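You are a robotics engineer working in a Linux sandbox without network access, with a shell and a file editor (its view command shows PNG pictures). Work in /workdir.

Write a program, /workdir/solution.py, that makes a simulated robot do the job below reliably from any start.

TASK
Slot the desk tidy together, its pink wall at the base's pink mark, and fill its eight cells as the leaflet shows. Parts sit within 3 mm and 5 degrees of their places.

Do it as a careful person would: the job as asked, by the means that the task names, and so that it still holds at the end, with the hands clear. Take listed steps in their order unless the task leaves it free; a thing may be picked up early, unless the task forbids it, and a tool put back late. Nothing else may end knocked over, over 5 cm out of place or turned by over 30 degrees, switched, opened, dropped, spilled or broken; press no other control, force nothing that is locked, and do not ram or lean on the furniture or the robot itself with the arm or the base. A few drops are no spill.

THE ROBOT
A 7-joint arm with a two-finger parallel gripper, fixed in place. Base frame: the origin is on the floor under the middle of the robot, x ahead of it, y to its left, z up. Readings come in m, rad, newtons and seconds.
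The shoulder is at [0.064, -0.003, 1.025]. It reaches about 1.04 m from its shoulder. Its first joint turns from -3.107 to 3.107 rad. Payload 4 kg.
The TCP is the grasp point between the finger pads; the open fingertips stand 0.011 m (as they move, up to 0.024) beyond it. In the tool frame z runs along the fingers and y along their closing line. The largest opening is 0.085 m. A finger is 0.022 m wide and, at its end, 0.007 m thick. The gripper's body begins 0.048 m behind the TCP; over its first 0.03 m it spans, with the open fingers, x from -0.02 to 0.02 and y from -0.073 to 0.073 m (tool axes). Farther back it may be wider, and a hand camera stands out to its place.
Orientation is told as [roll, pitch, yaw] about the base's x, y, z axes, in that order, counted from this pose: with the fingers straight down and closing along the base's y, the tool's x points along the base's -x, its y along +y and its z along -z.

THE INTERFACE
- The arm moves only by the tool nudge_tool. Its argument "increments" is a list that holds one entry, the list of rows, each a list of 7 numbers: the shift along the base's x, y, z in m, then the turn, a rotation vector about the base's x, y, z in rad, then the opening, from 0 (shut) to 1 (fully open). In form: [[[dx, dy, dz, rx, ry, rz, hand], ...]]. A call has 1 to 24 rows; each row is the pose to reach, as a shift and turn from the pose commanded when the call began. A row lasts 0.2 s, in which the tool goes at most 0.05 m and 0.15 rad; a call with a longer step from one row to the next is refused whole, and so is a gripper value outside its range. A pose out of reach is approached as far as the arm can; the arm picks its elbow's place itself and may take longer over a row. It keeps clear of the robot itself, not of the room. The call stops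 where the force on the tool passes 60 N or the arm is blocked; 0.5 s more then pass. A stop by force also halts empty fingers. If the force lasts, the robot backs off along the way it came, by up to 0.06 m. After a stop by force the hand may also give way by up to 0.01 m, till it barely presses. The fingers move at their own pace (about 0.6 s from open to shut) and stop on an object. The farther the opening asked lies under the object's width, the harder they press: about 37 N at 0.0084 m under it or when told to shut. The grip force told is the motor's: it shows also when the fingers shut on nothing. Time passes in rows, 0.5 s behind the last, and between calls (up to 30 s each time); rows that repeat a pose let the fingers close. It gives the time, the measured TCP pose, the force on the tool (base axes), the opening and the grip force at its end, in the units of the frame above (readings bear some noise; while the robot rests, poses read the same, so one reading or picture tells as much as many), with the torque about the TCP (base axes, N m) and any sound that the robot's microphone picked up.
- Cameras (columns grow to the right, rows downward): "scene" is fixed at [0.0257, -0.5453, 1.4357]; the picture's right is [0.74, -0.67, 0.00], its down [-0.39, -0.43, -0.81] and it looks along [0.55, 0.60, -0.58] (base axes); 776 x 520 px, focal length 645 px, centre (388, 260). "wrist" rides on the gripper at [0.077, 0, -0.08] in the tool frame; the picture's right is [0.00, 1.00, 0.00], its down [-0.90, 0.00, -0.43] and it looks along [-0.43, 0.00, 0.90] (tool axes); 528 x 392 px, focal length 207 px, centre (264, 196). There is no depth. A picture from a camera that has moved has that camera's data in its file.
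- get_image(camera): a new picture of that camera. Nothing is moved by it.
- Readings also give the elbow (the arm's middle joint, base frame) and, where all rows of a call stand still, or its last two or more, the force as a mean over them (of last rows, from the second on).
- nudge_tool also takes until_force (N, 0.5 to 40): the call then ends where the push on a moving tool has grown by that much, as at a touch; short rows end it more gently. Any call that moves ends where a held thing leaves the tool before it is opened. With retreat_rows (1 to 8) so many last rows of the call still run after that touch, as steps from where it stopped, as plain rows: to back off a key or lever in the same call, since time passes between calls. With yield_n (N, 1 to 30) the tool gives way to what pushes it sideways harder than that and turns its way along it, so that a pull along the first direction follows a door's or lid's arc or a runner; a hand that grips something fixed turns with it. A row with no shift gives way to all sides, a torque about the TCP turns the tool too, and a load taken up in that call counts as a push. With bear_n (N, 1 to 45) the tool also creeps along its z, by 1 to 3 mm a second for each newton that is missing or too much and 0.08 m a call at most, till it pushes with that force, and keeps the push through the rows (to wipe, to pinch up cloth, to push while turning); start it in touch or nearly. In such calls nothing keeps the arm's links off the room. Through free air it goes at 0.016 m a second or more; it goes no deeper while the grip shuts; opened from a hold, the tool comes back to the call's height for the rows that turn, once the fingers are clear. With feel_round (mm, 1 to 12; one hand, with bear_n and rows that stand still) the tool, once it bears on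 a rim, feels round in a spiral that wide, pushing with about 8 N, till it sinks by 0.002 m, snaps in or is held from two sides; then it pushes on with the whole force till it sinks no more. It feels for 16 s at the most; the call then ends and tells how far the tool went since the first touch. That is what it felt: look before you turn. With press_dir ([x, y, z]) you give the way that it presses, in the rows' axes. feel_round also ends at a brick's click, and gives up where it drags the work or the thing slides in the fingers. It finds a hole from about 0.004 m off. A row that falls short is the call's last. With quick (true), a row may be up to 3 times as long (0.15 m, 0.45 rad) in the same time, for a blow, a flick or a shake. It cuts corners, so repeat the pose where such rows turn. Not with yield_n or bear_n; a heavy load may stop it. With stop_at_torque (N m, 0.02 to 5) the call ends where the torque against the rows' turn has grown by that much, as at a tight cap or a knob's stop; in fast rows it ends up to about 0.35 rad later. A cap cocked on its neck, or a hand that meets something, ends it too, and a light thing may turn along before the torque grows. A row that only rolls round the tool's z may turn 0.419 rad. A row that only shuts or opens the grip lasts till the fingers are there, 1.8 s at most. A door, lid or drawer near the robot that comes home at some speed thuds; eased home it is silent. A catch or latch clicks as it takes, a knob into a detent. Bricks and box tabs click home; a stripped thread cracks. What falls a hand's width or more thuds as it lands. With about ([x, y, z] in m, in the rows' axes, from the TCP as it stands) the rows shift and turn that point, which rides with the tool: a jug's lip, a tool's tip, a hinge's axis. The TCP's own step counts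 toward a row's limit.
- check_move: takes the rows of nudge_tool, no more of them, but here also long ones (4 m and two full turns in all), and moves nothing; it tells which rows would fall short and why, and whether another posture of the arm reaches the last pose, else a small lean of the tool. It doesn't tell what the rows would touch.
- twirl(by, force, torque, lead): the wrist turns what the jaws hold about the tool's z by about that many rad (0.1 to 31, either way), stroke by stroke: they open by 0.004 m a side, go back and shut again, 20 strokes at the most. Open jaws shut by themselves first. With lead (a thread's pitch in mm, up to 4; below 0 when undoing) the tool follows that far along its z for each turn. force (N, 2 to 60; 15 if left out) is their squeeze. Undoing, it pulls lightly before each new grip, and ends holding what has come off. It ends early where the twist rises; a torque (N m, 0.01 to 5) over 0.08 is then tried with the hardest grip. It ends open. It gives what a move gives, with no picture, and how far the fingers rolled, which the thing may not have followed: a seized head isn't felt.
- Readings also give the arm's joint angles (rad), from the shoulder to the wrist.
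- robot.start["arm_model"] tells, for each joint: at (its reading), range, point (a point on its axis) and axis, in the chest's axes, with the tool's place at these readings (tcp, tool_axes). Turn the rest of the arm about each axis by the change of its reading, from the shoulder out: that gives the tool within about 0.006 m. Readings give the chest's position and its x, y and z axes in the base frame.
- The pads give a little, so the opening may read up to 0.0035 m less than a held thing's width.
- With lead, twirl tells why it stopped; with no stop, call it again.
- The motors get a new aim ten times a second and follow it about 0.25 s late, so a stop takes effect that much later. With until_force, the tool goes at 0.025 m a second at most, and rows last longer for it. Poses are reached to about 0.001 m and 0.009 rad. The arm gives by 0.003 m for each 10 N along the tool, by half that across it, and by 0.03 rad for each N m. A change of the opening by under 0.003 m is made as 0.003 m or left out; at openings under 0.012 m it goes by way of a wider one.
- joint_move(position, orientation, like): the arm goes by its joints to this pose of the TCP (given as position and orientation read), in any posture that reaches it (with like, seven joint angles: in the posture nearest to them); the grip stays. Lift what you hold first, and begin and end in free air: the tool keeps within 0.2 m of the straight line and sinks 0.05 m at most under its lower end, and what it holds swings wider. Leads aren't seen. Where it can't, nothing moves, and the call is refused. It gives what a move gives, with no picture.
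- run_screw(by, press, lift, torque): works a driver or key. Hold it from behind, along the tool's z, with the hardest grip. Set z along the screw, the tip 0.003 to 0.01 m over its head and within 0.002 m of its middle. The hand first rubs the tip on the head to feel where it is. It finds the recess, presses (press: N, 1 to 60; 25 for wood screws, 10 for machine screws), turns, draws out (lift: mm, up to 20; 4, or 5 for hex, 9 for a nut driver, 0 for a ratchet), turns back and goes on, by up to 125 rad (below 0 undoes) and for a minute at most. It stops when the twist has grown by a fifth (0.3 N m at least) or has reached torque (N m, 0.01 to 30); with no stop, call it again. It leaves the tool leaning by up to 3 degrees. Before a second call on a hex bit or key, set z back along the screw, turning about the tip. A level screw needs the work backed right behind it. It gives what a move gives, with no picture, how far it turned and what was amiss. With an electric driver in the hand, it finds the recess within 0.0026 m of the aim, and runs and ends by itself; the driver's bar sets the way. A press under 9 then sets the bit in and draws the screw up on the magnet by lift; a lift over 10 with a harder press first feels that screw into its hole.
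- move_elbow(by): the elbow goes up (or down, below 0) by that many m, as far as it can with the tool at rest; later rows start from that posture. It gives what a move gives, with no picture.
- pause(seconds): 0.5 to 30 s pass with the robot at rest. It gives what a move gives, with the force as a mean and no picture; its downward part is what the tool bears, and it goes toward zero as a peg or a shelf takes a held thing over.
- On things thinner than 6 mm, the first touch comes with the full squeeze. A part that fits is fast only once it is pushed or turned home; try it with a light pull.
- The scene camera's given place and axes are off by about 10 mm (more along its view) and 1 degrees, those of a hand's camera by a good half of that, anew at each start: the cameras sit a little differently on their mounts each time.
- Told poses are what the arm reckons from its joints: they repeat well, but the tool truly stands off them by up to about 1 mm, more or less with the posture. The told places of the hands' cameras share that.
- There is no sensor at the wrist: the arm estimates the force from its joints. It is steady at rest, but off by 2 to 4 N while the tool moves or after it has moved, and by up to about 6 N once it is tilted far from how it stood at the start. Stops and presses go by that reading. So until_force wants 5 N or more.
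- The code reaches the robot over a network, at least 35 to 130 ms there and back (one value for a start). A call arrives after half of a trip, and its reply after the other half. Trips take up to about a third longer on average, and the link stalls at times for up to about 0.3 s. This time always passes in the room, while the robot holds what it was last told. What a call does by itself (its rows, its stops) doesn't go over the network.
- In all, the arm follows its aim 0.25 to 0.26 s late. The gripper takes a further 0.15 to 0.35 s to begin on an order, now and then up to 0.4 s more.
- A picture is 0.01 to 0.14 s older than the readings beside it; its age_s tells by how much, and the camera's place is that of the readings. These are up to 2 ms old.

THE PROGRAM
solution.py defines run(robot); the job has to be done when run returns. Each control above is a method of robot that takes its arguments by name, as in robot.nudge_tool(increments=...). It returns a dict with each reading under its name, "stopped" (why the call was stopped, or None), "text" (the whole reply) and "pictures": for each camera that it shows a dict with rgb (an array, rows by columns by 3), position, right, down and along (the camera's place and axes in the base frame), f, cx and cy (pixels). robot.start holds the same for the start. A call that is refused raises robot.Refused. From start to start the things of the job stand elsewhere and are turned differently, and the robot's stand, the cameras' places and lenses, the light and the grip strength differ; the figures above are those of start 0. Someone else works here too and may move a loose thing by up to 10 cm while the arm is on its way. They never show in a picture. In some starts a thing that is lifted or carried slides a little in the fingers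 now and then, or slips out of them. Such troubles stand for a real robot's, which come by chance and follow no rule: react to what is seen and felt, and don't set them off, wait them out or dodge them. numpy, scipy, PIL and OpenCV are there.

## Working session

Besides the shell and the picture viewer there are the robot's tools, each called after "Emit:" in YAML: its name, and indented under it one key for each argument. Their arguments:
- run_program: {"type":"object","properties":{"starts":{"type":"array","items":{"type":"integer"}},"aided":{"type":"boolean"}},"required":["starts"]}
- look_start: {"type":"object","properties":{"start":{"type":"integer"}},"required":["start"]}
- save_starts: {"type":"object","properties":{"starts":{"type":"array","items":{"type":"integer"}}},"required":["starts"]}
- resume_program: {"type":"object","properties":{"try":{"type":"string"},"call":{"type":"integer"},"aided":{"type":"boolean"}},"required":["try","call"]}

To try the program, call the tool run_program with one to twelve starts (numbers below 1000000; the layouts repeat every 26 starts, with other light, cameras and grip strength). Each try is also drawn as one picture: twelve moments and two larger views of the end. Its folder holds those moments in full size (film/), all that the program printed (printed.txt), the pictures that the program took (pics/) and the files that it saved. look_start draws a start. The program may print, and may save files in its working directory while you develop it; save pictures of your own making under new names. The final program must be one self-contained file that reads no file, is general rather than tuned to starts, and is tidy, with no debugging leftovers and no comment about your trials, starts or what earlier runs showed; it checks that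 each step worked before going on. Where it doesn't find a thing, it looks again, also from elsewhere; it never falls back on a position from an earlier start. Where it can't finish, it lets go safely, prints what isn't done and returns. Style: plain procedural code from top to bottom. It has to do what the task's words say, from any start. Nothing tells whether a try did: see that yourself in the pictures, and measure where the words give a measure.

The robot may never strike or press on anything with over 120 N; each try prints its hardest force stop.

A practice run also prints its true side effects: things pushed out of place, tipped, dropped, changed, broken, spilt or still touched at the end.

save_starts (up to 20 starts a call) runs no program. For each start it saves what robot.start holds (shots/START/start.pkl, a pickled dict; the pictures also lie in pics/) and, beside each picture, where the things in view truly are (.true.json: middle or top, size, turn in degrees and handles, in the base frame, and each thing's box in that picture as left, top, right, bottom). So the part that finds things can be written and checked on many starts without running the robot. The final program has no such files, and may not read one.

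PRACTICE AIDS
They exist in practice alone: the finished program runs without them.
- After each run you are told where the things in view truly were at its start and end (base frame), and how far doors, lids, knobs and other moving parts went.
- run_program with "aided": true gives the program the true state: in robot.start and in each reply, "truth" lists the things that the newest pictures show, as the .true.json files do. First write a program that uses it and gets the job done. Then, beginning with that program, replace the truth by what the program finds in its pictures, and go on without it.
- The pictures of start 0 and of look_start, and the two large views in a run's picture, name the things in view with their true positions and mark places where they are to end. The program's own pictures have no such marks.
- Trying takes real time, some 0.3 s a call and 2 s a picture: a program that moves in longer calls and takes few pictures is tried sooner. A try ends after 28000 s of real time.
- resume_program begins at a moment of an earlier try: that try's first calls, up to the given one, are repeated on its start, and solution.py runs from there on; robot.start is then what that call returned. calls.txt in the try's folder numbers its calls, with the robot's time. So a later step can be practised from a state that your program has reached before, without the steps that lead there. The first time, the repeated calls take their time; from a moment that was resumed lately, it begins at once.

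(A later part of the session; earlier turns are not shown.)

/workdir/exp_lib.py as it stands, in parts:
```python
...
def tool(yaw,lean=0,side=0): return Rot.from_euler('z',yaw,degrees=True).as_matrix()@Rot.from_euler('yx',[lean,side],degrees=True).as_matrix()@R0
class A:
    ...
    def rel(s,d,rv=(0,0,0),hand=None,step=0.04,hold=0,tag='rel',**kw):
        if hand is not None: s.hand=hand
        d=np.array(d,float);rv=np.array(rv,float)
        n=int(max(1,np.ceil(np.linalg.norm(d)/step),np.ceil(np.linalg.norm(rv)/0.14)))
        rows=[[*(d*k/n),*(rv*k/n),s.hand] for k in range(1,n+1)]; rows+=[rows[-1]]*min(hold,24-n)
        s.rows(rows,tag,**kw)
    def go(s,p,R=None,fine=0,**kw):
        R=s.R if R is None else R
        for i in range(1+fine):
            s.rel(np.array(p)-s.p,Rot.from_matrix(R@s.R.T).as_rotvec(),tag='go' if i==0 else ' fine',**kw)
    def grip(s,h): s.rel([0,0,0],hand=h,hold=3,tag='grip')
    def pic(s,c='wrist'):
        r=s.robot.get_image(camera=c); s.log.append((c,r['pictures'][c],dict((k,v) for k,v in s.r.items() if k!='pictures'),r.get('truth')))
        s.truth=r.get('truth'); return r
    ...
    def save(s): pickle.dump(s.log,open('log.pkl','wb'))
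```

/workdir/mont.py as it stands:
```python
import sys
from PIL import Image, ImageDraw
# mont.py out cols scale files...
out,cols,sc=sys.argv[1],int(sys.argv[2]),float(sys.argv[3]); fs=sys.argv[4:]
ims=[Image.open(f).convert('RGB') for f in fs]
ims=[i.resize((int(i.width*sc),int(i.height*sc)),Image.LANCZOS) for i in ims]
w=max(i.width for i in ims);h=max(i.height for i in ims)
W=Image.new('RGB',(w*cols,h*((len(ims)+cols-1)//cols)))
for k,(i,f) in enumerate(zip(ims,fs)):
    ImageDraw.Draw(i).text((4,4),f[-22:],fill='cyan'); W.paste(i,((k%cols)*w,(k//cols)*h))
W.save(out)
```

```bash
cd /workdir; cat runs/008*/o.txt
```

```text
zero
   [-0.6  0.1 -0.4] [ 4.  1. -0.] [-0.108, 0.707, -0.206, 1.517, 0.161, 0.935, 1.424]
x.4
   [-0.6  0.1 -0.4] [ 4.  1. -0.] [-0.108, 0.709, -0.206, 1.517, 0.161, 0.935, 1.424]
   [ 0.5 -0.4 -0.2] [ 4.  1. -0.] [-0.108, 0.71, -0.206, 1.513, 0.161, 0.937, 1.426]
   [ 0.5 -0.3 -0.2] [ 4.  1. -0.] [-0.108, 0.71, -0.206, 1.513, 0.161, 0.937, 1.426]
   [ 1.5 -0.6 -0.1] [ 4.  1. -0.] [-0.108, 0.71, -0.206, 1.51, 0.162, 0.939, 1.426]
   [ 1.7  0.  -0.1] [ 4.  1. -0.] [-0.108, 0.712, -0.206, 1.508, 0.161, 0.939, 1.424]
   [ 1.6  0.2 -0.4] [ 4.  1. -0.] [-0.106, 0.712, -0.206, 1.508, 0.161, 0.939, 1.424]
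   [ 2.5  0.2 -0.5] [ 4.  1. -0.] [-0.108, 0.714, -0.206, 1.504, 0.162, 0.941, 1.426]
   [ 2.6  0.3 -0.4] [ 4.  1. -0.] [-0.108, 0.714, -0.206, 1.504, 0.162, 0.941, 1.426]
   [ 2.6  0.2 -0.4] [ 4.  1. -0.] [-0.108, 0.714, -0.206, 1.504, 0.162, 0.941, 1.426]
   [ 3.5 -0.4 -0.5] [ 4.  1. -0.] [-0.108, 0.716, -0.206, 1.501, 0.162, 0.944, 1.426]
rz2
   [ 3.5 -0.4 -0.4] [ 4.  1. -0.] [-0.108, 0.716, -0.206, 1.501, 0.162, 0.942, 1.426]
   [ 3.5 -0.4 -0.3] [ 4.  1. -0.] [-0.108, 0.716, -0.206, 1.501, 0.162, 0.942, 1.426]
   [ 3.5 -0.4 -0.4] [ 4.  1. -0.] [-0.108, 0.716, -0.206, 1.501, 0.162, 0.942, 1.426]
   [ 3.5 -0.4 -0.4] [3. 2. 9.] [-0.11, 0.716, -0.208, 1.501, 0.164, 0.944, 1.433]
   [ 3.5 -0.4 -0.4] [3. 2. 9.] [-0.11, 0.716, -0.208, 1.501, 0.164, 0.944, 1.433]
   [ 3.5 -0.4 -0.4] [3. 2. 9.] [-0.11, 0.716, -0.208, 1.501, 0.164, 0.944, 1.433]
   [ 3.5 -0.4 -0.4] [3. 2. 9.] [-0.11, 0.716, -0.208, 1.501, 0.164, 0.944, 1.433]
   [ 3.5 -0.5 -0.3] [ 4.  2. 18.] [-0.112, 0.716, -0.209, 1.501, 0.166, 0.944, 1.442]
   [ 3.5 -0.4 -0.4] [ 4.  2. 18.] [-0.11, 0.716, -0.209, 1.501, 0.166, 0.944, 1.44]
   [ 3.5 -0.4 -0.4] [ 4.  2. 18.] [-0.11, 0.716, -0.209, 1.501, 0.166, 0.944, 1.442]
z-3
   [ 3.9 -0.2 -3.2] [ 4.  2. 18.] [-0.11, 0.721, -0.209, 1.501, 0.168, 0.937, 1.44]
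   [ 3.1  0.1 -6.7] [ 4.  4. 18.] [-0.11, 0.724, -0.209, 1.508, 0.168, 0.93, 1.438]
   [ 3.6 -0.3 -9.7] [ 4.  2. 18.] [-0.11, 0.73, -0.208, 1.508, 0.169, 0.923, 1.438]
   [  3.8  -0.1 -11.9] [ 4.  2. 18.] [-0.108, 0.733, -0.208, 1.511, 0.169, 0.918, 1.436]
   [  3.9  -0.1 -14.9] [ 4.  2. 18.] [-0.108, 0.738, -0.206, 1.513, 0.171, 0.909, 1.436]
   [  3.6  -0.2 -18.3] [ 4.  2. 18.] [-0.108, 0.744, -0.206, 1.517, 0.173, 0.902, 1.435]
z+3 rz-2
   [  3.9  -0.1 -14.8] [ 4.  2. 18.] [-0.108, 0.737, -0.208, 1.515, 0.171, 0.909, 1.436]
   [  3.8  -0.1 -11.9] [ 4.  2. 18.] [-0.11, 0.733, -0.208, 1.511, 0.171, 0.916, 1.436]
   [ 3.5 -0.2 -9.8] [ 4.  2. 18.] [-0.11, 0.73, -0.209, 1.51, 0.169, 0.922, 1.436]
   [ 3.3 -0.4 -6. ] [4. 2. 7.] [-0.11, 0.724, -0.208, 1.508, 0.168, 0.929, 1.431]
   [ 3.4 -0.1 -2.9] [4. 2. 9.] [-0.11, 0.719, -0.209, 1.504, 0.166, 0.937, 1.431]
   [ 3.2 -0.1  0.4] [4. 2. 9.] [-0.11, 0.716, -0.211, 1.501, 0.166, 0.946, 1.431]
   [ 3.4 -0.3  2.7] [4. 2. 9.] [-0.112, 0.712, -0.211, 1.497, 0.164, 0.951, 1.433]
   [ 3.2 -0.3  6.6] [4. 2. 9.] [-0.112, 0.705, -0.213, 1.496, 0.164, 0.958, 1.433]
z-3 slow
   [3.5 0.  2.1] [4. 2. 9.] [-0.112, 0.714, -0.211, 1.497, 0.166, 0.951, 1.431]
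   [ 3.5  0.  -1.8] [4. 2. 9.] [-0.11, 0.719, -0.211, 1.501, 0.168, 0.941, 1.431]
   [ 3.8 -0.3 -6.7] [4. 2. 9.] [-0.11, 0.726, -0.209, 1.506, 0.169, 0.93, 1.429]
   [  2.9   0.2 -10.1] [4. 2. 9.] [-0.108, 0.73, -0.209, 1.511, 0.169, 0.92, 1.428]
z+10 x-.4
   [ 3.4  0.2 -0.9] [ 3. -0. -0.] [-0.11, 0.716, -0.209, 1.504, 0.166, 0.939, 1.422]
   [2.8 0.2 9.8] [ 3. -2. -0.] [-0.112, 0.698, -0.213, 1.496, 0.162, 0.962, 1.424]
   [ 2.5  0.1 19.9] [ 3. -2. -0.] [-0.113, 0.686, -0.216, 1.485, 0.159, 0.986, 1.426]
   [ 1.8 -0.4 30.1] [ 3. -0. -0.] [-0.117, 0.67, -0.22, 1.477, 0.157, 1.011, 1.429]
   [ 1.2 -0.4 40.1] [ 3. -2. -0.] [-0.119, 0.658, -0.223, 1.466, 0.154, 1.035, 1.433]
   [ 1.6 -0.2 49.8] [ 3. -2. -0.] [-0.12, 0.646, -0.225, 1.452, 0.152, 1.059, 1.435]
```

```bash
cd /workdir; cat >> exp_lib.py <<'E'
OUT=[]
def out(*a): OUT.append(' '.join(str(x) for x in a)); open('o.txt','w').write('\n'.join(OUT))
def things(a,name):
    T=a.r['truth']; T=T['things'] if isinstance(T,dict) else T
    return [(t['centre'],t['yaw'],t['tilt'],t['foot_top_z']) for t in T if name in t['name']]
def err(a,p,R): return np.round((a.p-p)*1000,1),np.round(Rot.from_matrix(a.R@R.T).as_rotvec()*1000)
def extra(a): return [l for l in a.r['text'].split('\n') if l.split(':')[0] not in a.r and not l.startswith('joints allow')]
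E
cat exp_lib.py > solution.py; cat >> solution.py <<'E'
def run(robot):
    a=A(robot); bx,by=0.535,0.01
    a.r=robot.joint_move(position=[0.5,0.1,1.05],orientation=[0,0,np.pi],like=[0.3,0.5,0,1.3,0,1.3,0])
    for name,x0,top,dx,lean,off in (('teal wall',0.66,0.819,0.048,0,0),('yellow wall',0.61,0.807,0,45,-0.024)):
        R=tool(270,lean); z=top+(0.002 if lean==0 else -0.003)
        a.go([x0,0.295+off,0.92],tool(260,lean),hand=0.2); a.go([x0,0.295+off,0.86],R)
        a.go([x0,0.295+off,z],R); g=a.p-[x0,0.295,0.746]; out('grasp',*err(a,[x0,0.295+off,z],R))
        a.grip(0); a.rel([0,0,0.04],step=0.02); a.rel([0,0,0.08])
        home=np.array([bx+dx,by+g[1],0.752+g[2]])
        a.go(home+[0,0,0.1],R); a.go(home+[0,0,0.02],R); a.pic()
        for ex,ey,er in ((0,0,0),(1,0,0),(0,1.5,0),(0,0,9),(-1.5,1,-9),(1.5,-1.5,18),(0,0,0)):
            a.go(home+[ex/1e3,ey/1e3,0.012],Rot.from_rotvec([0,0,er/1e3]).as_matrix()@R)
            e0=err(a,home,R); t0=a.r['clock']
            a.rel([0,0,0],hold=3,bear_n=10,feel_round=3,press_dir=[0,0,-1])
            out(name,(ex,ey,er),*e0,'->',*err(a,home,R),round(a.r['clock']-t0,1),a.r['contact_force'],(a.r['stopped'] or '')[:70],extra(a),things(a,name),things(a,'base'))
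            if (ex,ey,er)==(0,0,0):
                a.rel([0,0,0],hold=6,bear_n=20,press_dir=[0,0,-1]); out('   push',*err(a,home,R),a.r['contact_force'],extra(a),things(a,name))
            if len(OUT)%10==0 and ex==0 and er==0 and ey==0: break
            a.rel([0,0,0.004],step=0.002); out('   pull',*err(a,home,R),a.r['contact_force'],things(a,name),things(a,'base')) if (ex,ey,er)==(0,0,0) else None
            a.rel([0,0,0.012],step=0.004)
        a.grip(0.2); a.rel([0,0,0.1]); a.pic(); out('left',things(a,name))
    a.save()
    print(' '*3000)
E
```

```text
(no output)
```

Emit:
run_program:
  starts: [20]
  aided: true

```text
start 20: the program ran to its end; ended at 290 s after 85 calls; force stops 0; side effects: none; picture: runs/009_start20/film.png
truly, at the start (base frame, m): long pink wall middle [0.56, 0.295, 0.77], turned -90.0 degrees; long yellow wall middle [0.61, 0.295, 0.776], turned -90.0 degrees; long teal wall middle [0.66, 0.295, 0.782], turned -90.0 degrees; white cross wall middle [0.61, -0.175, 0.779], turned -90.0 degrees; white cross wall middle [0.61, -0.225, 0.779], turned -90.0 degrees; white cross wall middle [0.61, -0.275, 0.779], turned -90.0 degrees; white cross wall middle [0.61, -0.325, 0.779], turned -90.0 degrees; white cross wall middle [0.61, -0.375, 0.779], turned -90.0 degrees; green glue bottle middle [0.386, -0.155, 0.803], turned 14.0 degrees; orange crayon box middle [0.523, 0.178, 0.796], turned -176.0 degrees; purple glitter tube middle [0.34, 0.223, 0.79], turned -62.0 degrees; blue chalk box middle [0.406, -0.464, 0.787], turned -167.0 degrees; red poster paint pot middle [0.341, -0.09, 0.776], turned 45.0 degrees; black clip box middle [0.421, -0.273, 0.782], turned -169.0 degrees; yellow poster paint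 pot middle [0.517, 0.324, 0.782], turned -159.0 degrees; teal glue stick middle [0.381, 0.359, 0.787], turned 71.0 degrees
truly, at the end (base frame, m): long pink wall middle [0.56, 0.295, 0.77], turned -90.0 degrees; long yellow wall middle [0.537, 0.015, 0.782], turned -89.0 degrees; long teal wall middle [0.627, 0.003, 0.758], turned -89.0 degrees; white cross wall middle [0.61, -0.175, 0.779], turned -90.0 degrees; white cross wall middle [0.61, -0.225, 0.779], turned -90.0 degrees; white cross wall middle [0.61, -0.275, 0.779], turned -90.0 degrees; white cross wall middle [0.61, -0.325, 0.779], turned -90.0 degrees; white cross wall middle [0.61, -0.375, 0.779], turned -90.0 degrees; green glue bottle middle [0.386, -0.155, 0.803], turned 14.0 degrees; orange crayon box middle [0.523, 0.178, 0.796], turned -176.0 degrees; purple glitter tube middle [0.34, 0.223, 0.79], turned -62.0 degrees; blue chalk box middle [0.406, -0.464, 0.787], turned -167.0 degrees; red poster paint pot middle [0.341, -0.09, 0.776], turned 45.0 degrees; black clip box middle [0.421, -0.273, 0.782], turned -169.0 degrees; yellow poster paint pot middle [0.517, 0.324, 0.782], turned -159.0 degrees; teal glue stick middle [0.381, 0.359, 0.787], turned 71.0 degrees
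```

```bash
cd /workdir; cat runs/009*/o.txt
```

```text
grasp [ 0.8 -0.3  3.1] [ 2. -7. -0.]
teal wall (0, 0, 0) [-0.1  0.2 12. ] [5. 4. 7.] -> [ 1.   1.7 -3.7] [-2.  7. 24.] 18.0 [-1.5, -4.2, 9.3]  [] [([0.584, 0.011, 0.788], -90.0, 1, [0.752, 0.825])] []
   push [ 1.6  1.5 -3.8] [-0.  6. 31.] [-2.9, -3.6, 19.3] [] [([0.584, 0.012, 0.788], -90.0, 1, [0.752, 0.825])]
   pull [ 1.5  1.5 -3.8] [ 2.  6. 31.] [-1.1, -3.7, 12.8] [([0.584, 0.012, 0.788], -90.0, 1, [0.752, 0.825])] []
teal wall (1, 0, 0) [ 1.7  0.5 12.2] [-2. -4.  9.] -> [-0.6  6.9 -0.6] [-16.  -4.  -3.] 17.6 [0.6, -6.0, 5.4]  [] [([0.583, 0.016, 0.793], -89.0, 2, [0.752, 0.834])] []
teal wall (0, 1.5, 0) [-0.4  0.8 11.6] [2. 4. 5.] -> [ 0.6 -2.1  3.5] [ 4. -6. 14.] 17.5 [3.2, 0.1, 9.8]  [] [([0.584, 0.008, 0.797], -90.0, 0, [0.761, 0.834])] []
teal wall (0, 0, 9) [-0.5  0.2 11.1] [-4. -0.  5.] -> [ 0.3 -3.8  2.5] [-5. -7. -2.] 17.6 [1.9, 0.3, 7.9]  [] [([0.584, 0.006, 0.797], -90.0, 0, [0.761, 0.834])] []
teal wall (-1.5, 1, -9) [-1.7  1.  11.2] [  0.   2. -10.] -> [-0.5 -0.7  1.9] [ -0. -10. -11.] 17.5 [3.0, 1.8, 7.5]  [] [([0.583, 0.009, 0.797], -91.0, 1, [0.761, 0.834])] []
teal wall (1.5, -1.5, 18) [ 1.3 -1.9 11.5] [ 0. -2. 19.] -> [ 2.1 -5.   1.1] [ -2. -14.  30.] 17.5 [3.6, -0.7, 7.3]  [] [([0.586, 0.005, 0.797], -88.0, 1, [0.761, 0.834])] []
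teal wall (0, 0, 0) [-0.9  0.3 12.1] [4. 4. 2.] -> [ 0.4 -2.7  0.4] [ 5. -7. -4.] 17.8 [1.7, -0.1, 9.7]  [] [([0.584, 0.007, 0.797], -90.0, 1, [0.761, 0.834])] []
   push [ 0.5 -2.7  0.3] [ 5. -7. -4.] [-1.4, -1.5, 19.7] [] [([0.584, 0.007, 0.797], -90.0, 0, [0.761, 0.834])]
   pull [ 0.3 -2.7  0.3] [ 5. -7. -4.] [0.7, -0.9, 12.8] [([0.584, 0.007, 0.797], -90.0, 1, [0.761, 0.834])] []
left [([0.581, 0.007, 0.797], -90.0, 0, [0.761, 0.834])]
grasp [0.  0.5 0.1] [4. 1. 1.]
yellow wall (0, 0, 0) [ 0.1 -0.6 11.7] [ 4. -1. -2.] -> [ 0.3 -3.3  8.8] [  4.  -8. -14.] 17.4 [0.7, 1.4, 9.2]  [] [([0.536, 0.007, 0.791], -90.0, 1, [0.761, 0.822])] []
   push [ 0.4 -3.5  8.7] [ 7. -8. -2.] [-2.6, 0.8, 19.2] [] [([0.536, 0.007, 0.791], -90.0, 1, [0.761, 0.822])]
   pull [ 0.4 -3.5  8.7] [ 6. -8. -2.] [-0.9, 1.0, 10.9] [([0.536, 0.007, 0.791], -90.0, 1, [0.761, 0.822])] []
yellow wall (1, 0, 0) [ 1.1 -0.1 11.7] [-0.  4.  0.] -> [ 1.7 -3.5  8.9] [ 7. -5.  9.] 17.1 [0.9, 1.1, 4.8]  [] [([0.537, 0.007, 0.791], -89.0, 0, [0.761, 0.822])] []
yellow wall (0, 1.5, 0) [-0.9  1.5 12.3] [-1. -2. -0.] -> [-0.4  5.5 -0.1] [11. -1. 21.] 10.0 [-0.7, 0.6, 1.4] stopped in row 4: it sank and bears again, or is held from two sides;  [] [([0.534, 0.016, 0.782], -89.0, 0, [0.752, 0.813])] []
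yellow wall (0, 0, 9) [-0.3  0.1 11. ] [ 2.  3. 14.] -> [-0.3  5.7  0.2] [ 4.  1. 22.] 9.0 [-0.8, -0.5, -0.6] stopped in row 4: it sank and bears again, or is held from two sides;  [] [([0.534, 0.016, 0.783], -89.0, 0, [0.752, 0.813])] []
yellow wall (-1.5, 1, -9) [-1.4  1.4 12.4] [ 2.  1. -4.] -> [ 2.6  1.  -0.2] [21. 13. 18.] 10.1 [-2.4, -1.2, 1.1] stopped in row 4: it sank and bears again, or is held from two sides;  [] [([0.537, 0.012, 0.783], -89.0, 1, [0.752, 0.813])] []
yellow wall (1.5, -1.5, 18) [ 1.8 -0.7 12. ] [ 4. -1. 21.] -> [0.3 2.1 0. ] [  6. -13.  19.] 5.8 [-1.6, -1.6, 1.6] stopped in row 4: it sank and bears again, or is held from two sides;  [] [([0.535, 0.013, 0.783], -89.0, 1, [0.752, 0.813])] []
yellow wall (0, 0, 0) [-0.2 -0.2 12.5] [-1. -1.  0.] -> [ 1.7  4.5 -0.2] [ 7.  1. 15.] 10.6 [-2.0, -0.8, 1.3] stopped in row 4: it sank and bears again, or is held from two sides;  [] [([0.537, 0.015, 0.782], -89.0, 0, [0.752, 0.813])] []
   push [ 2.   4.5 -0.4] [13.  0. 14.] [-5.2, -1.5, 19.8] [] [([0.537, 0.015, 0.782], -89.0, 0, [0.752, 0.813])]
   pull [ 2.1  4.5 -0.4] [13.  0. 14.] [-3.7, -1.4, 11.6] [([0.537, 0.015, 0.782], -89.0, 0, [0.752, 0.813])] []
left [([0.537, 0.015, 0.782], -89.0, 0, [0.752, 0.813])]
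```

```bash
cd /workdir; cat exp_lib.py > solution.py; cat >> solution.py <<'E'
def run(robot):
    a=A(robot); bx,by=0.635,0.06
    C=robot.start['pictures']['scene']
    a.r=robot.joint_move(position=[0.5,0.1,1.05],orientation=[0,0,np.pi],like=[0.3,0.5,0,1.3,0,1.3,0])
    az=np.degrees(np.arctan2(C['along'][1],C['along'][0]))
    for x0,y0,z,yaw,lean in ((0.66,0.345,0.80,270,10),(0.71-0.024,-0.125,0.797,180,10)):
        R=tool(yaw,lean)
        a.go([x0,y0,0.92],tool(yaw-10,lean),hand=0.16); a.go([x0,y0,0.86],R)
        a.go([x0,y0,z],R); a.pic(); a.grip(0); a.pic(); a.rel([0,0,0.04],step=0.02); a.pic(); a.rel([0,0,0.1])
        a.go([0.45,-0.1,1.1],tool(200)); 
        P=C['position']+0.30*C['along']
        a.go(P+[0,0,0.04],tool(az+90,lean)); a.pic('scene'); out(a.r['position'],a.r['orientation'])
        a.go(P+[0,0,0.04],tool(az+90,lean,-30)); a.pic('scene'); out(a.r['position'],a.r['orientation'])
        a.go(P+[0,0,0.04],tool(az+150,lean,0)); a.pic('scene'); out(a.r['position'],a.r['orientation'])
        a.go([0.45,-0.1,1.1],tool(200)); a.go([x0,y0,0.92],R); a.go([x0,y0,0.83],R); a.go([x0,y0,z+0.001],R,step=0.005,until_force=8); out(a.r['position'],a.r['stopped'])
        a.grip(0.16); a.rel([0,0,0.12])
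    a.save()
    print(' '*3000)
E
```

```text
(no output)
```

Emit:
run_program:
  starts: [21]

```text
start 21: the program ran to its end; ended at 71 s after 45 calls; force stops 0; side effects: none; picture: runs/010_start21/film.png
truly, at the start (base frame, m): long pink wall middle [0.66, 0.345, 0.77], turned -90.0 degrees; long yellow wall middle [0.71, 0.345, 0.776], turned -90.0 degrees; long teal wall middle [0.76, 0.345, 0.782], turned -90.0 degrees; white cross wall middle [0.71, -0.125, 0.779], turned -90.0 degrees; white cross wall middle [0.71, -0.175, 0.779], turned -90.0 degrees; white cross wall middle [0.71, -0.225, 0.779], turned -90.0 degrees; white cross wall middle [0.71, -0.275, 0.779], turned -90.0 degrees; white cross wall middle [0.71, -0.325, 0.779], turned -90.0 degrees; green glue bottle middle [0.392, -0.119, 0.758], turned 93.0 degrees; orange crayon box middle [0.488, 0.297, 0.796], turned 46.0 degrees; purple glitter tube middle [0.601, 0.422, 0.796], turned -40.0 degrees; blue chalk box middle [0.57, -0.302, 0.793], turned -73.0 degrees; red poster paint pot middle [0.444, -0.25, 0.776], turned 45.0 degrees; black clip box middle [0.594, -0.147, 0.782], turned -92.0 degrees; yellow poster paint pot middle [0.621, 0.274, 0.782], turned 80.0 degrees; teal glue stick middle [0.575, 0.216, 0.787], turned -10.0 degrees
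truly, at the end (base frame, m): long pink wall middle [0.66, 0.344, 0.77], turned -90.0 degrees; long yellow wall middle [0.71, 0.345, 0.776], turned -90.0 degrees; long teal wall middle [0.76, 0.345, 0.782], turned -90.0 degrees; white cross wall middle [0.711, -0.125, 0.779], turned -90.0 degrees; white cross wall middle [0.71, -0.175, 0.779], turned -90.0 degrees; white cross wall middle [0.71, -0.225, 0.779], turned -90.0 degrees; white cross wall middle [0.71, -0.275, 0.779], turned -90.0 degrees; white cross wall middle [0.71, -0.325, 0.779], turned -90.0 degrees; green glue bottle middle [0.392, -0.119, 0.758], turned 93.0 degrees; orange crayon box middle [0.488, 0.297, 0.796], turned 46.0 degrees; blue chalk box middle [0.57, -0.302, 0.793], turned -73.0 degrees; red poster paint pot middle [0.444, -0.25, 0.776], turned 45.0 degrees; black clip box middle [0.594, -0.147, 0.782], turned -92.0 degrees; yellow poster paint pot middle [0.621, 0.274, 0.782], turned 80.0 degrees; teal glue stick middle [0.575, 0.216, 0.787], turned -10.0 degrees; desk tidy base middle [0.635, 0.06, 0.753], turned -90.0 degrees
```

```bash
cd /workdir; cat runs/010*/o.txt; P=runs/010_start21/pics; python3 mont.py v/a.png 2 1.0 $(ls $P/*scene.png | sed -n '2,7p')
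```

```text
[0.1432, -0.3421, 1.2706] [-0.004, 0.167, 2.271]
[0.1432, -0.3419, 1.2699] [-0.525, 0.154, 2.178]
[0.1422, -0.3429, 1.2714] [-0.36, 0.239, 2.552]
[0.6603, 0.345, 0.8011] None
[0.1426, -0.3429, 1.2703] [-0.002, 0.178, 2.276]
[0.1428, -0.3423, 1.2713] [-0.527, 0.148, 2.187]
[0.1426, -0.3427, 1.2713] [-0.388, 0.225, 2.501]
[0.6858, -0.1251, 0.7979] None
```

View /workdir/v/a.png

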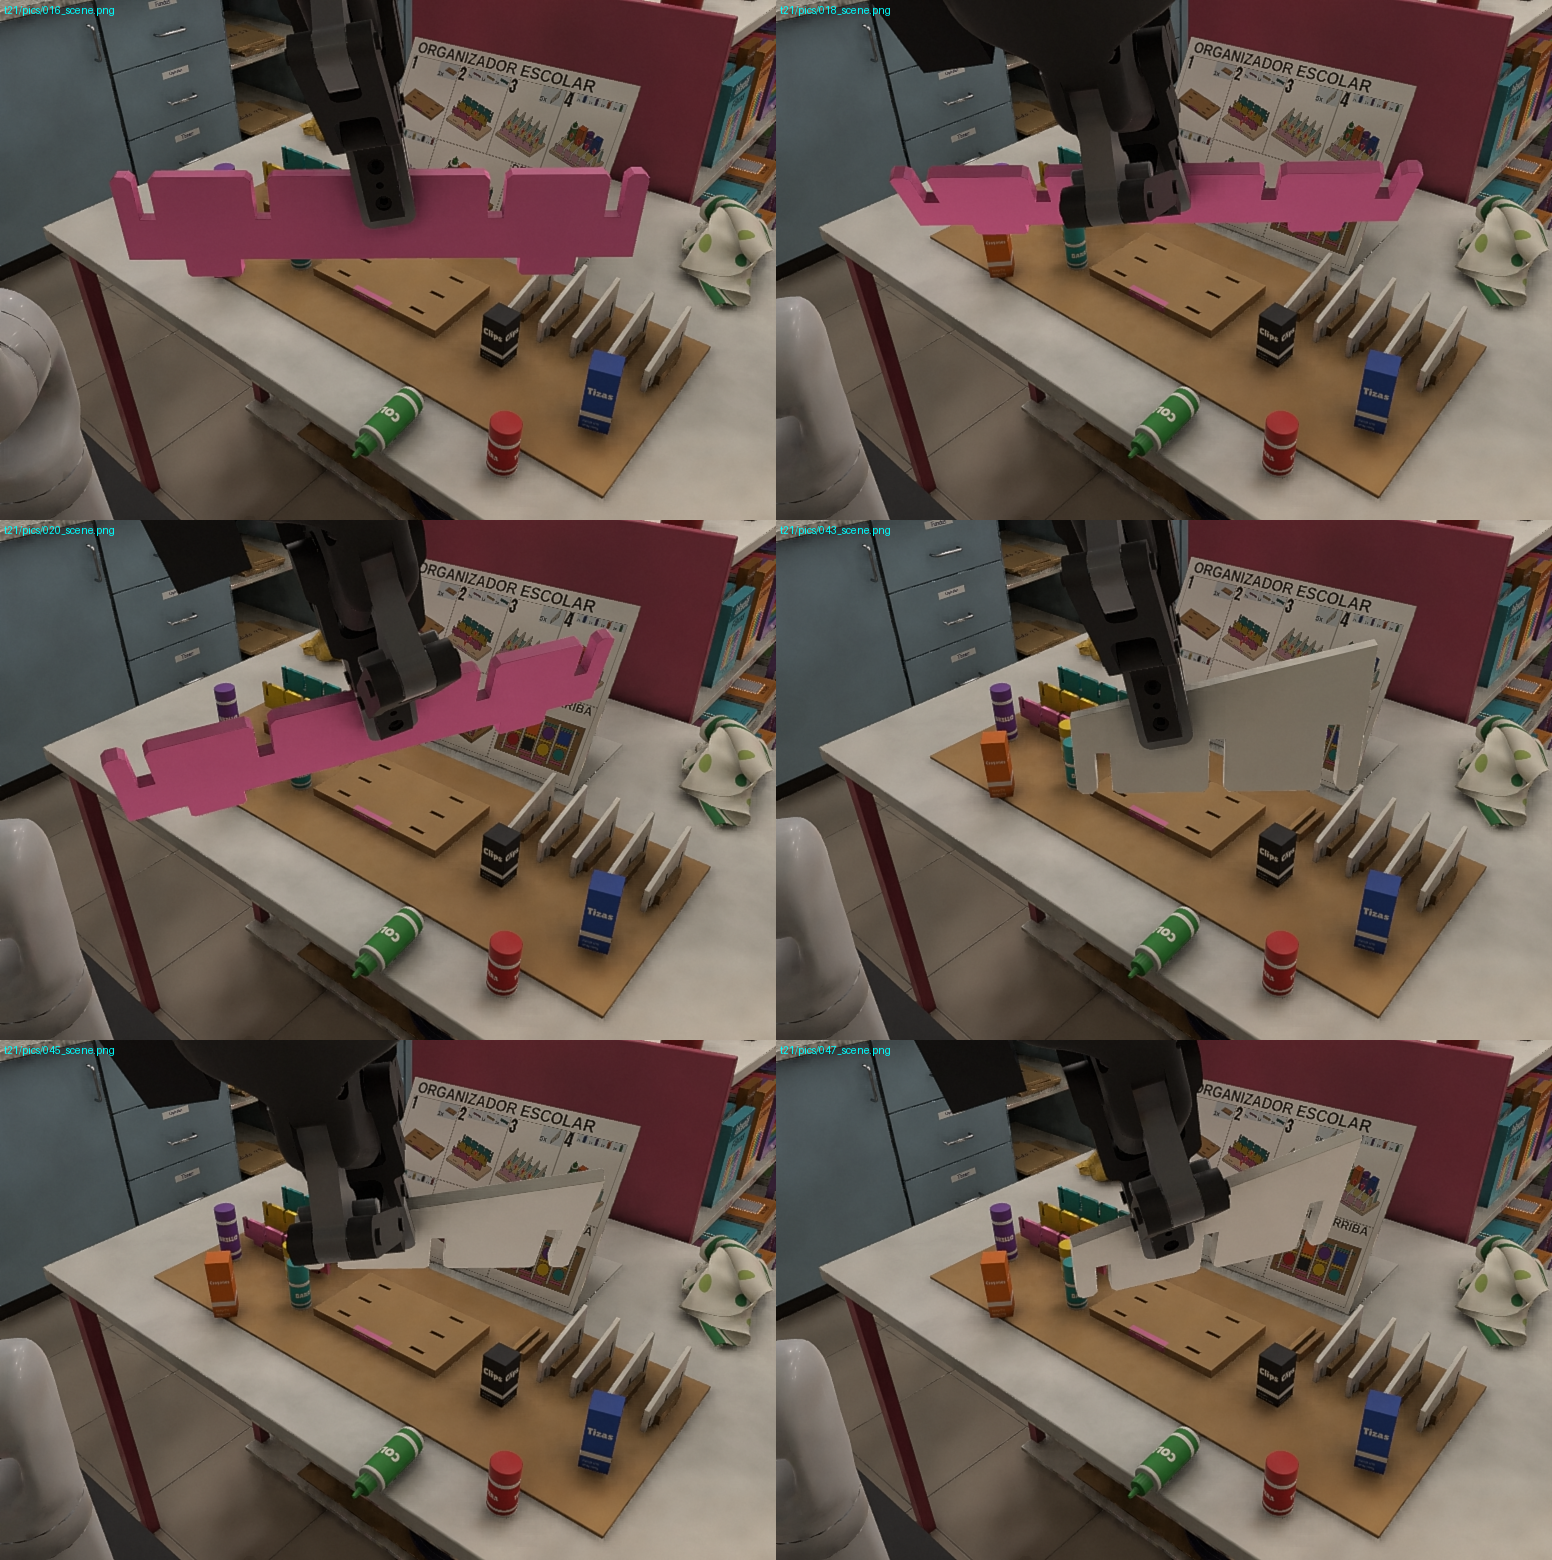

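```bash
cd /workdir; cat > rect.py <<'E'
import pickle,numpy as np,cv2
from scipy.spatial.transform import Rotation as Rot
R0=np.diag([-1.,1,-1])
L=pickle.load(open('runs/010_start21/log.pkl','rb'))
Sc=[l for l in L if l[0]=='scene']
T=[]
for v in (Sc[0],Sc[3]):
    c,p,r,t=v; R=Rot.from_euler('xyz',r['orientation']).as_matrix()@R0
    n=R[:,1]; ex=np.cross(n,[0,0,1]); ex/=np.linalg.norm(ex)
    if ex@p['right']<0: ex=-ex
    u,w=np.meshgrid(np.arange(-.125,.125,.00016),np.arange(.045,-.065,-.00016)); X=u[...,None]*ex+w[...,None]*[0,0,1]
    Dd=X+r['position']-p['position']; z=Dd@p['along']
    im=cv2.remap(p['rgb'],(p['cx']+p['f']*(Dd@p['right'])/z).astype('f'),(p['cy']+p['f']*(Dd@p['down'])/z).astype('f'),cv2.INTER_CUBIC)
    T.append(im)
cv2.imwrite('v/a.png',np.vstack(T)[...,::-1])
E
python3 rect.py
```

```text
(no output)
```

View /workdir/v/a.png

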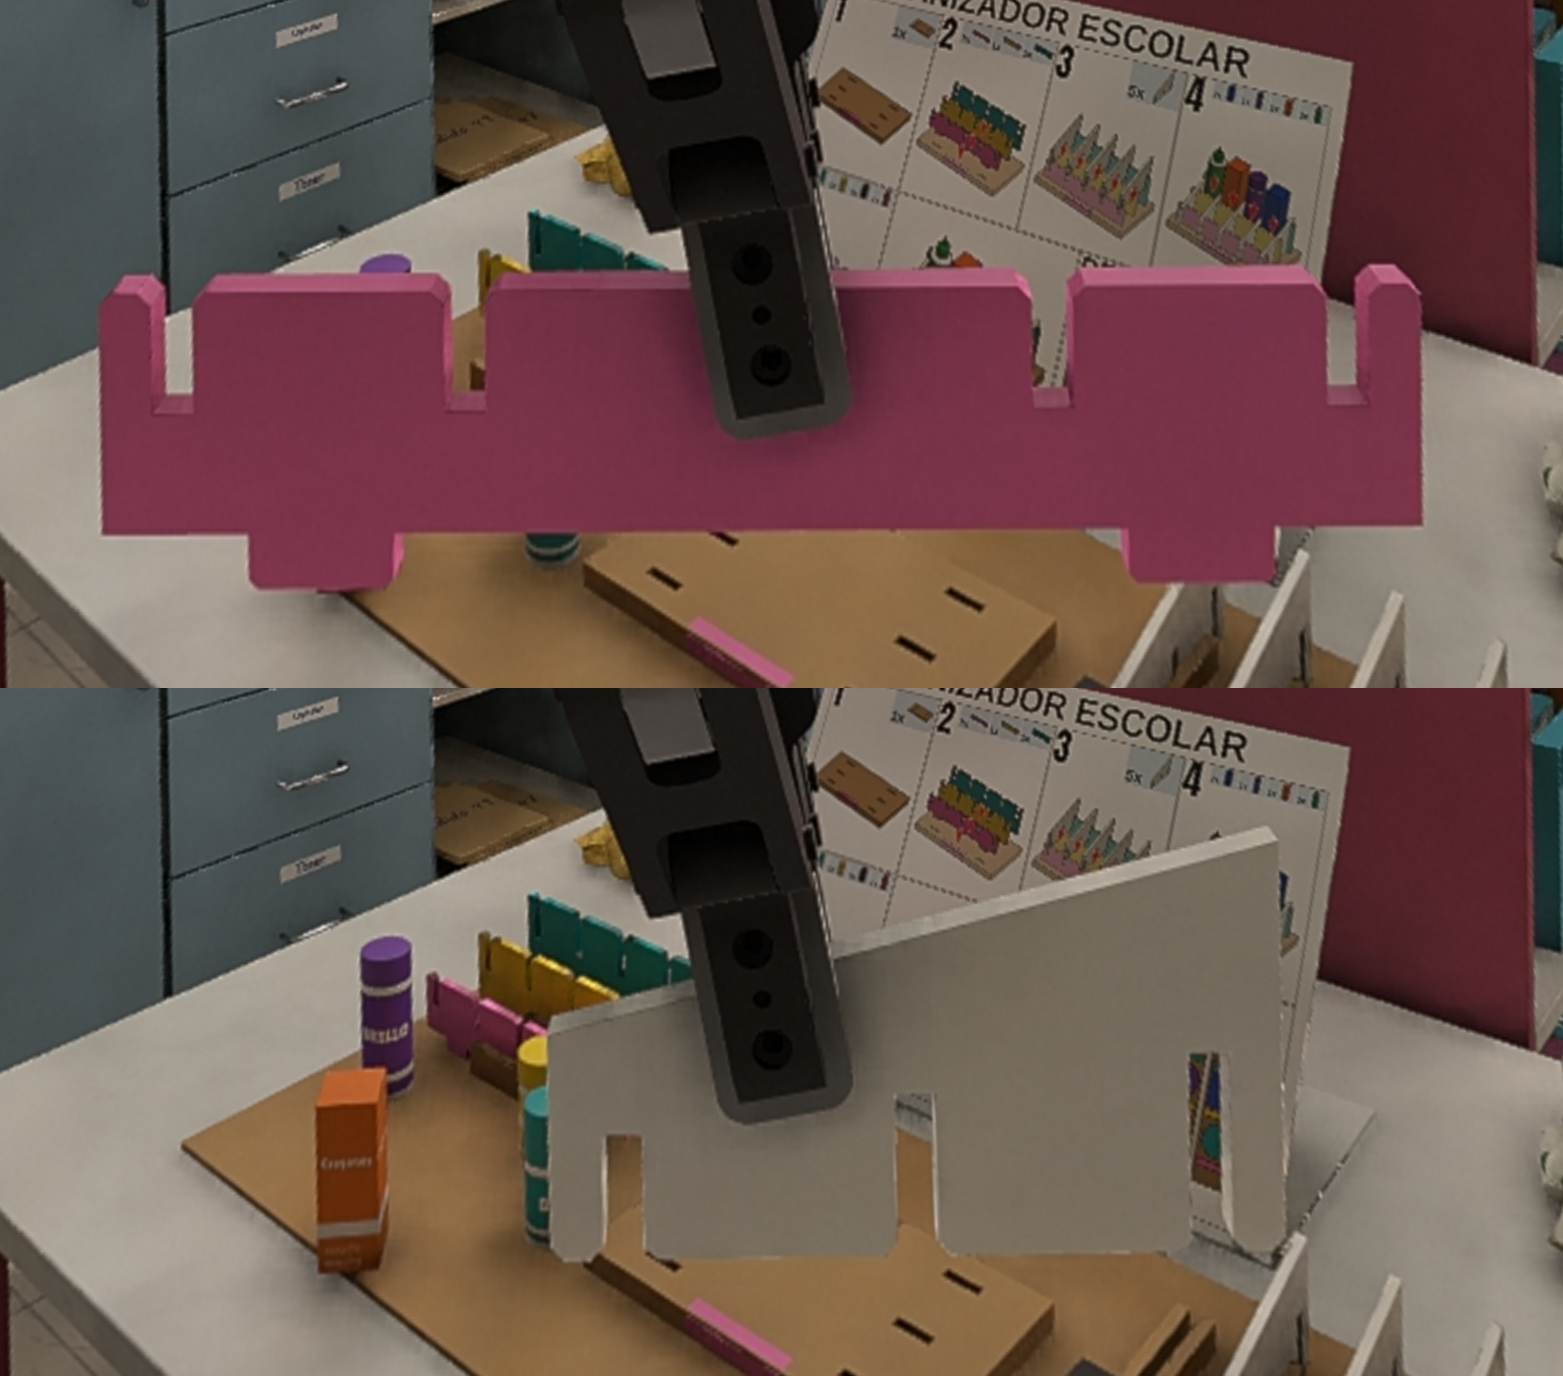

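```bash
cd /workdir; cat exp_lib.py > solution.py; cat >> solution.py <<'E'
def run(robot):
    a=A(robot); a.show=lambda t:None
    T=robot.start['truth']; T=T['things'] if isinstance(T,dict) else T
    pk=[t for t in T if 'pink wall' in t['name']][0]['centre']; bx,by=pk[0]-0.025,pk[1]-0.285
    a.r=robot.joint_move(position=[0.52,0.1,1.08],orientation=[0,0,np.pi],like=[0.2,0.5,0,1.3,0,1.3,0]); a.pic()
    for dx,dy,z,yaw,lean,side in ((-0.04,0,0.90,180,0,0),(0,-0.02,0.90,100,0,0),(-0.03,0.02,0.90,150,-15,20),(-0.04,-0.03,0.90,200,25,-20),(0,0.02,0.90,260,0,0)):
        a.go([bx+dx,by+dy,z],tool(yaw,lean,side),hold=1); a.pic()
    for dx,dy,z,yaw,lean in ((-0.03,0.22,1.0,200,15),(-0.16,0.32,1.02,190,0),(-0.15,0.02,1.04,180,0),(-0.16,-0.30,1.02,170,0),(-0.03,-0.24,1.0,170,10)):
        a.go([bx+dx,by+dy,z],tool(yaw,lean),hold=1); a.pic()
    a.go([bx+0.06,by-0.285,0.90],tool(180,15),hold=1,hand=0.2); a.pic()
    a.go([bx+0.04,by+0.24,0.91],tool(250,30),hold=1); a.pic()
    rng=np.random.default_rng(int(abs(robot.start['position'][0])*1e4))
    its=[t for t in T if 'wall' not in t['name'] and 'base' not in t['name']]
    its.sort(key=lambda t:(-(t['tilt']>5),rng.random()))
    a.go([bx-0.05,by,0.93],tool(180,0),hold=1,hand=0.7)
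    last=180
    for t in sorted(its[:3],key=lambda t:t['centre'][1]):
        yaw=rng.uniform(100,260)
        a.go([t['centre'][0],t['centre'][1],0.90],tool(yaw,10 if np.hypot(t['centre'][0]-0.06,t['centre'][1])>0.66 else 0),hold=1); a.pic()
    a.save()
E
```

```text
(no output)
```

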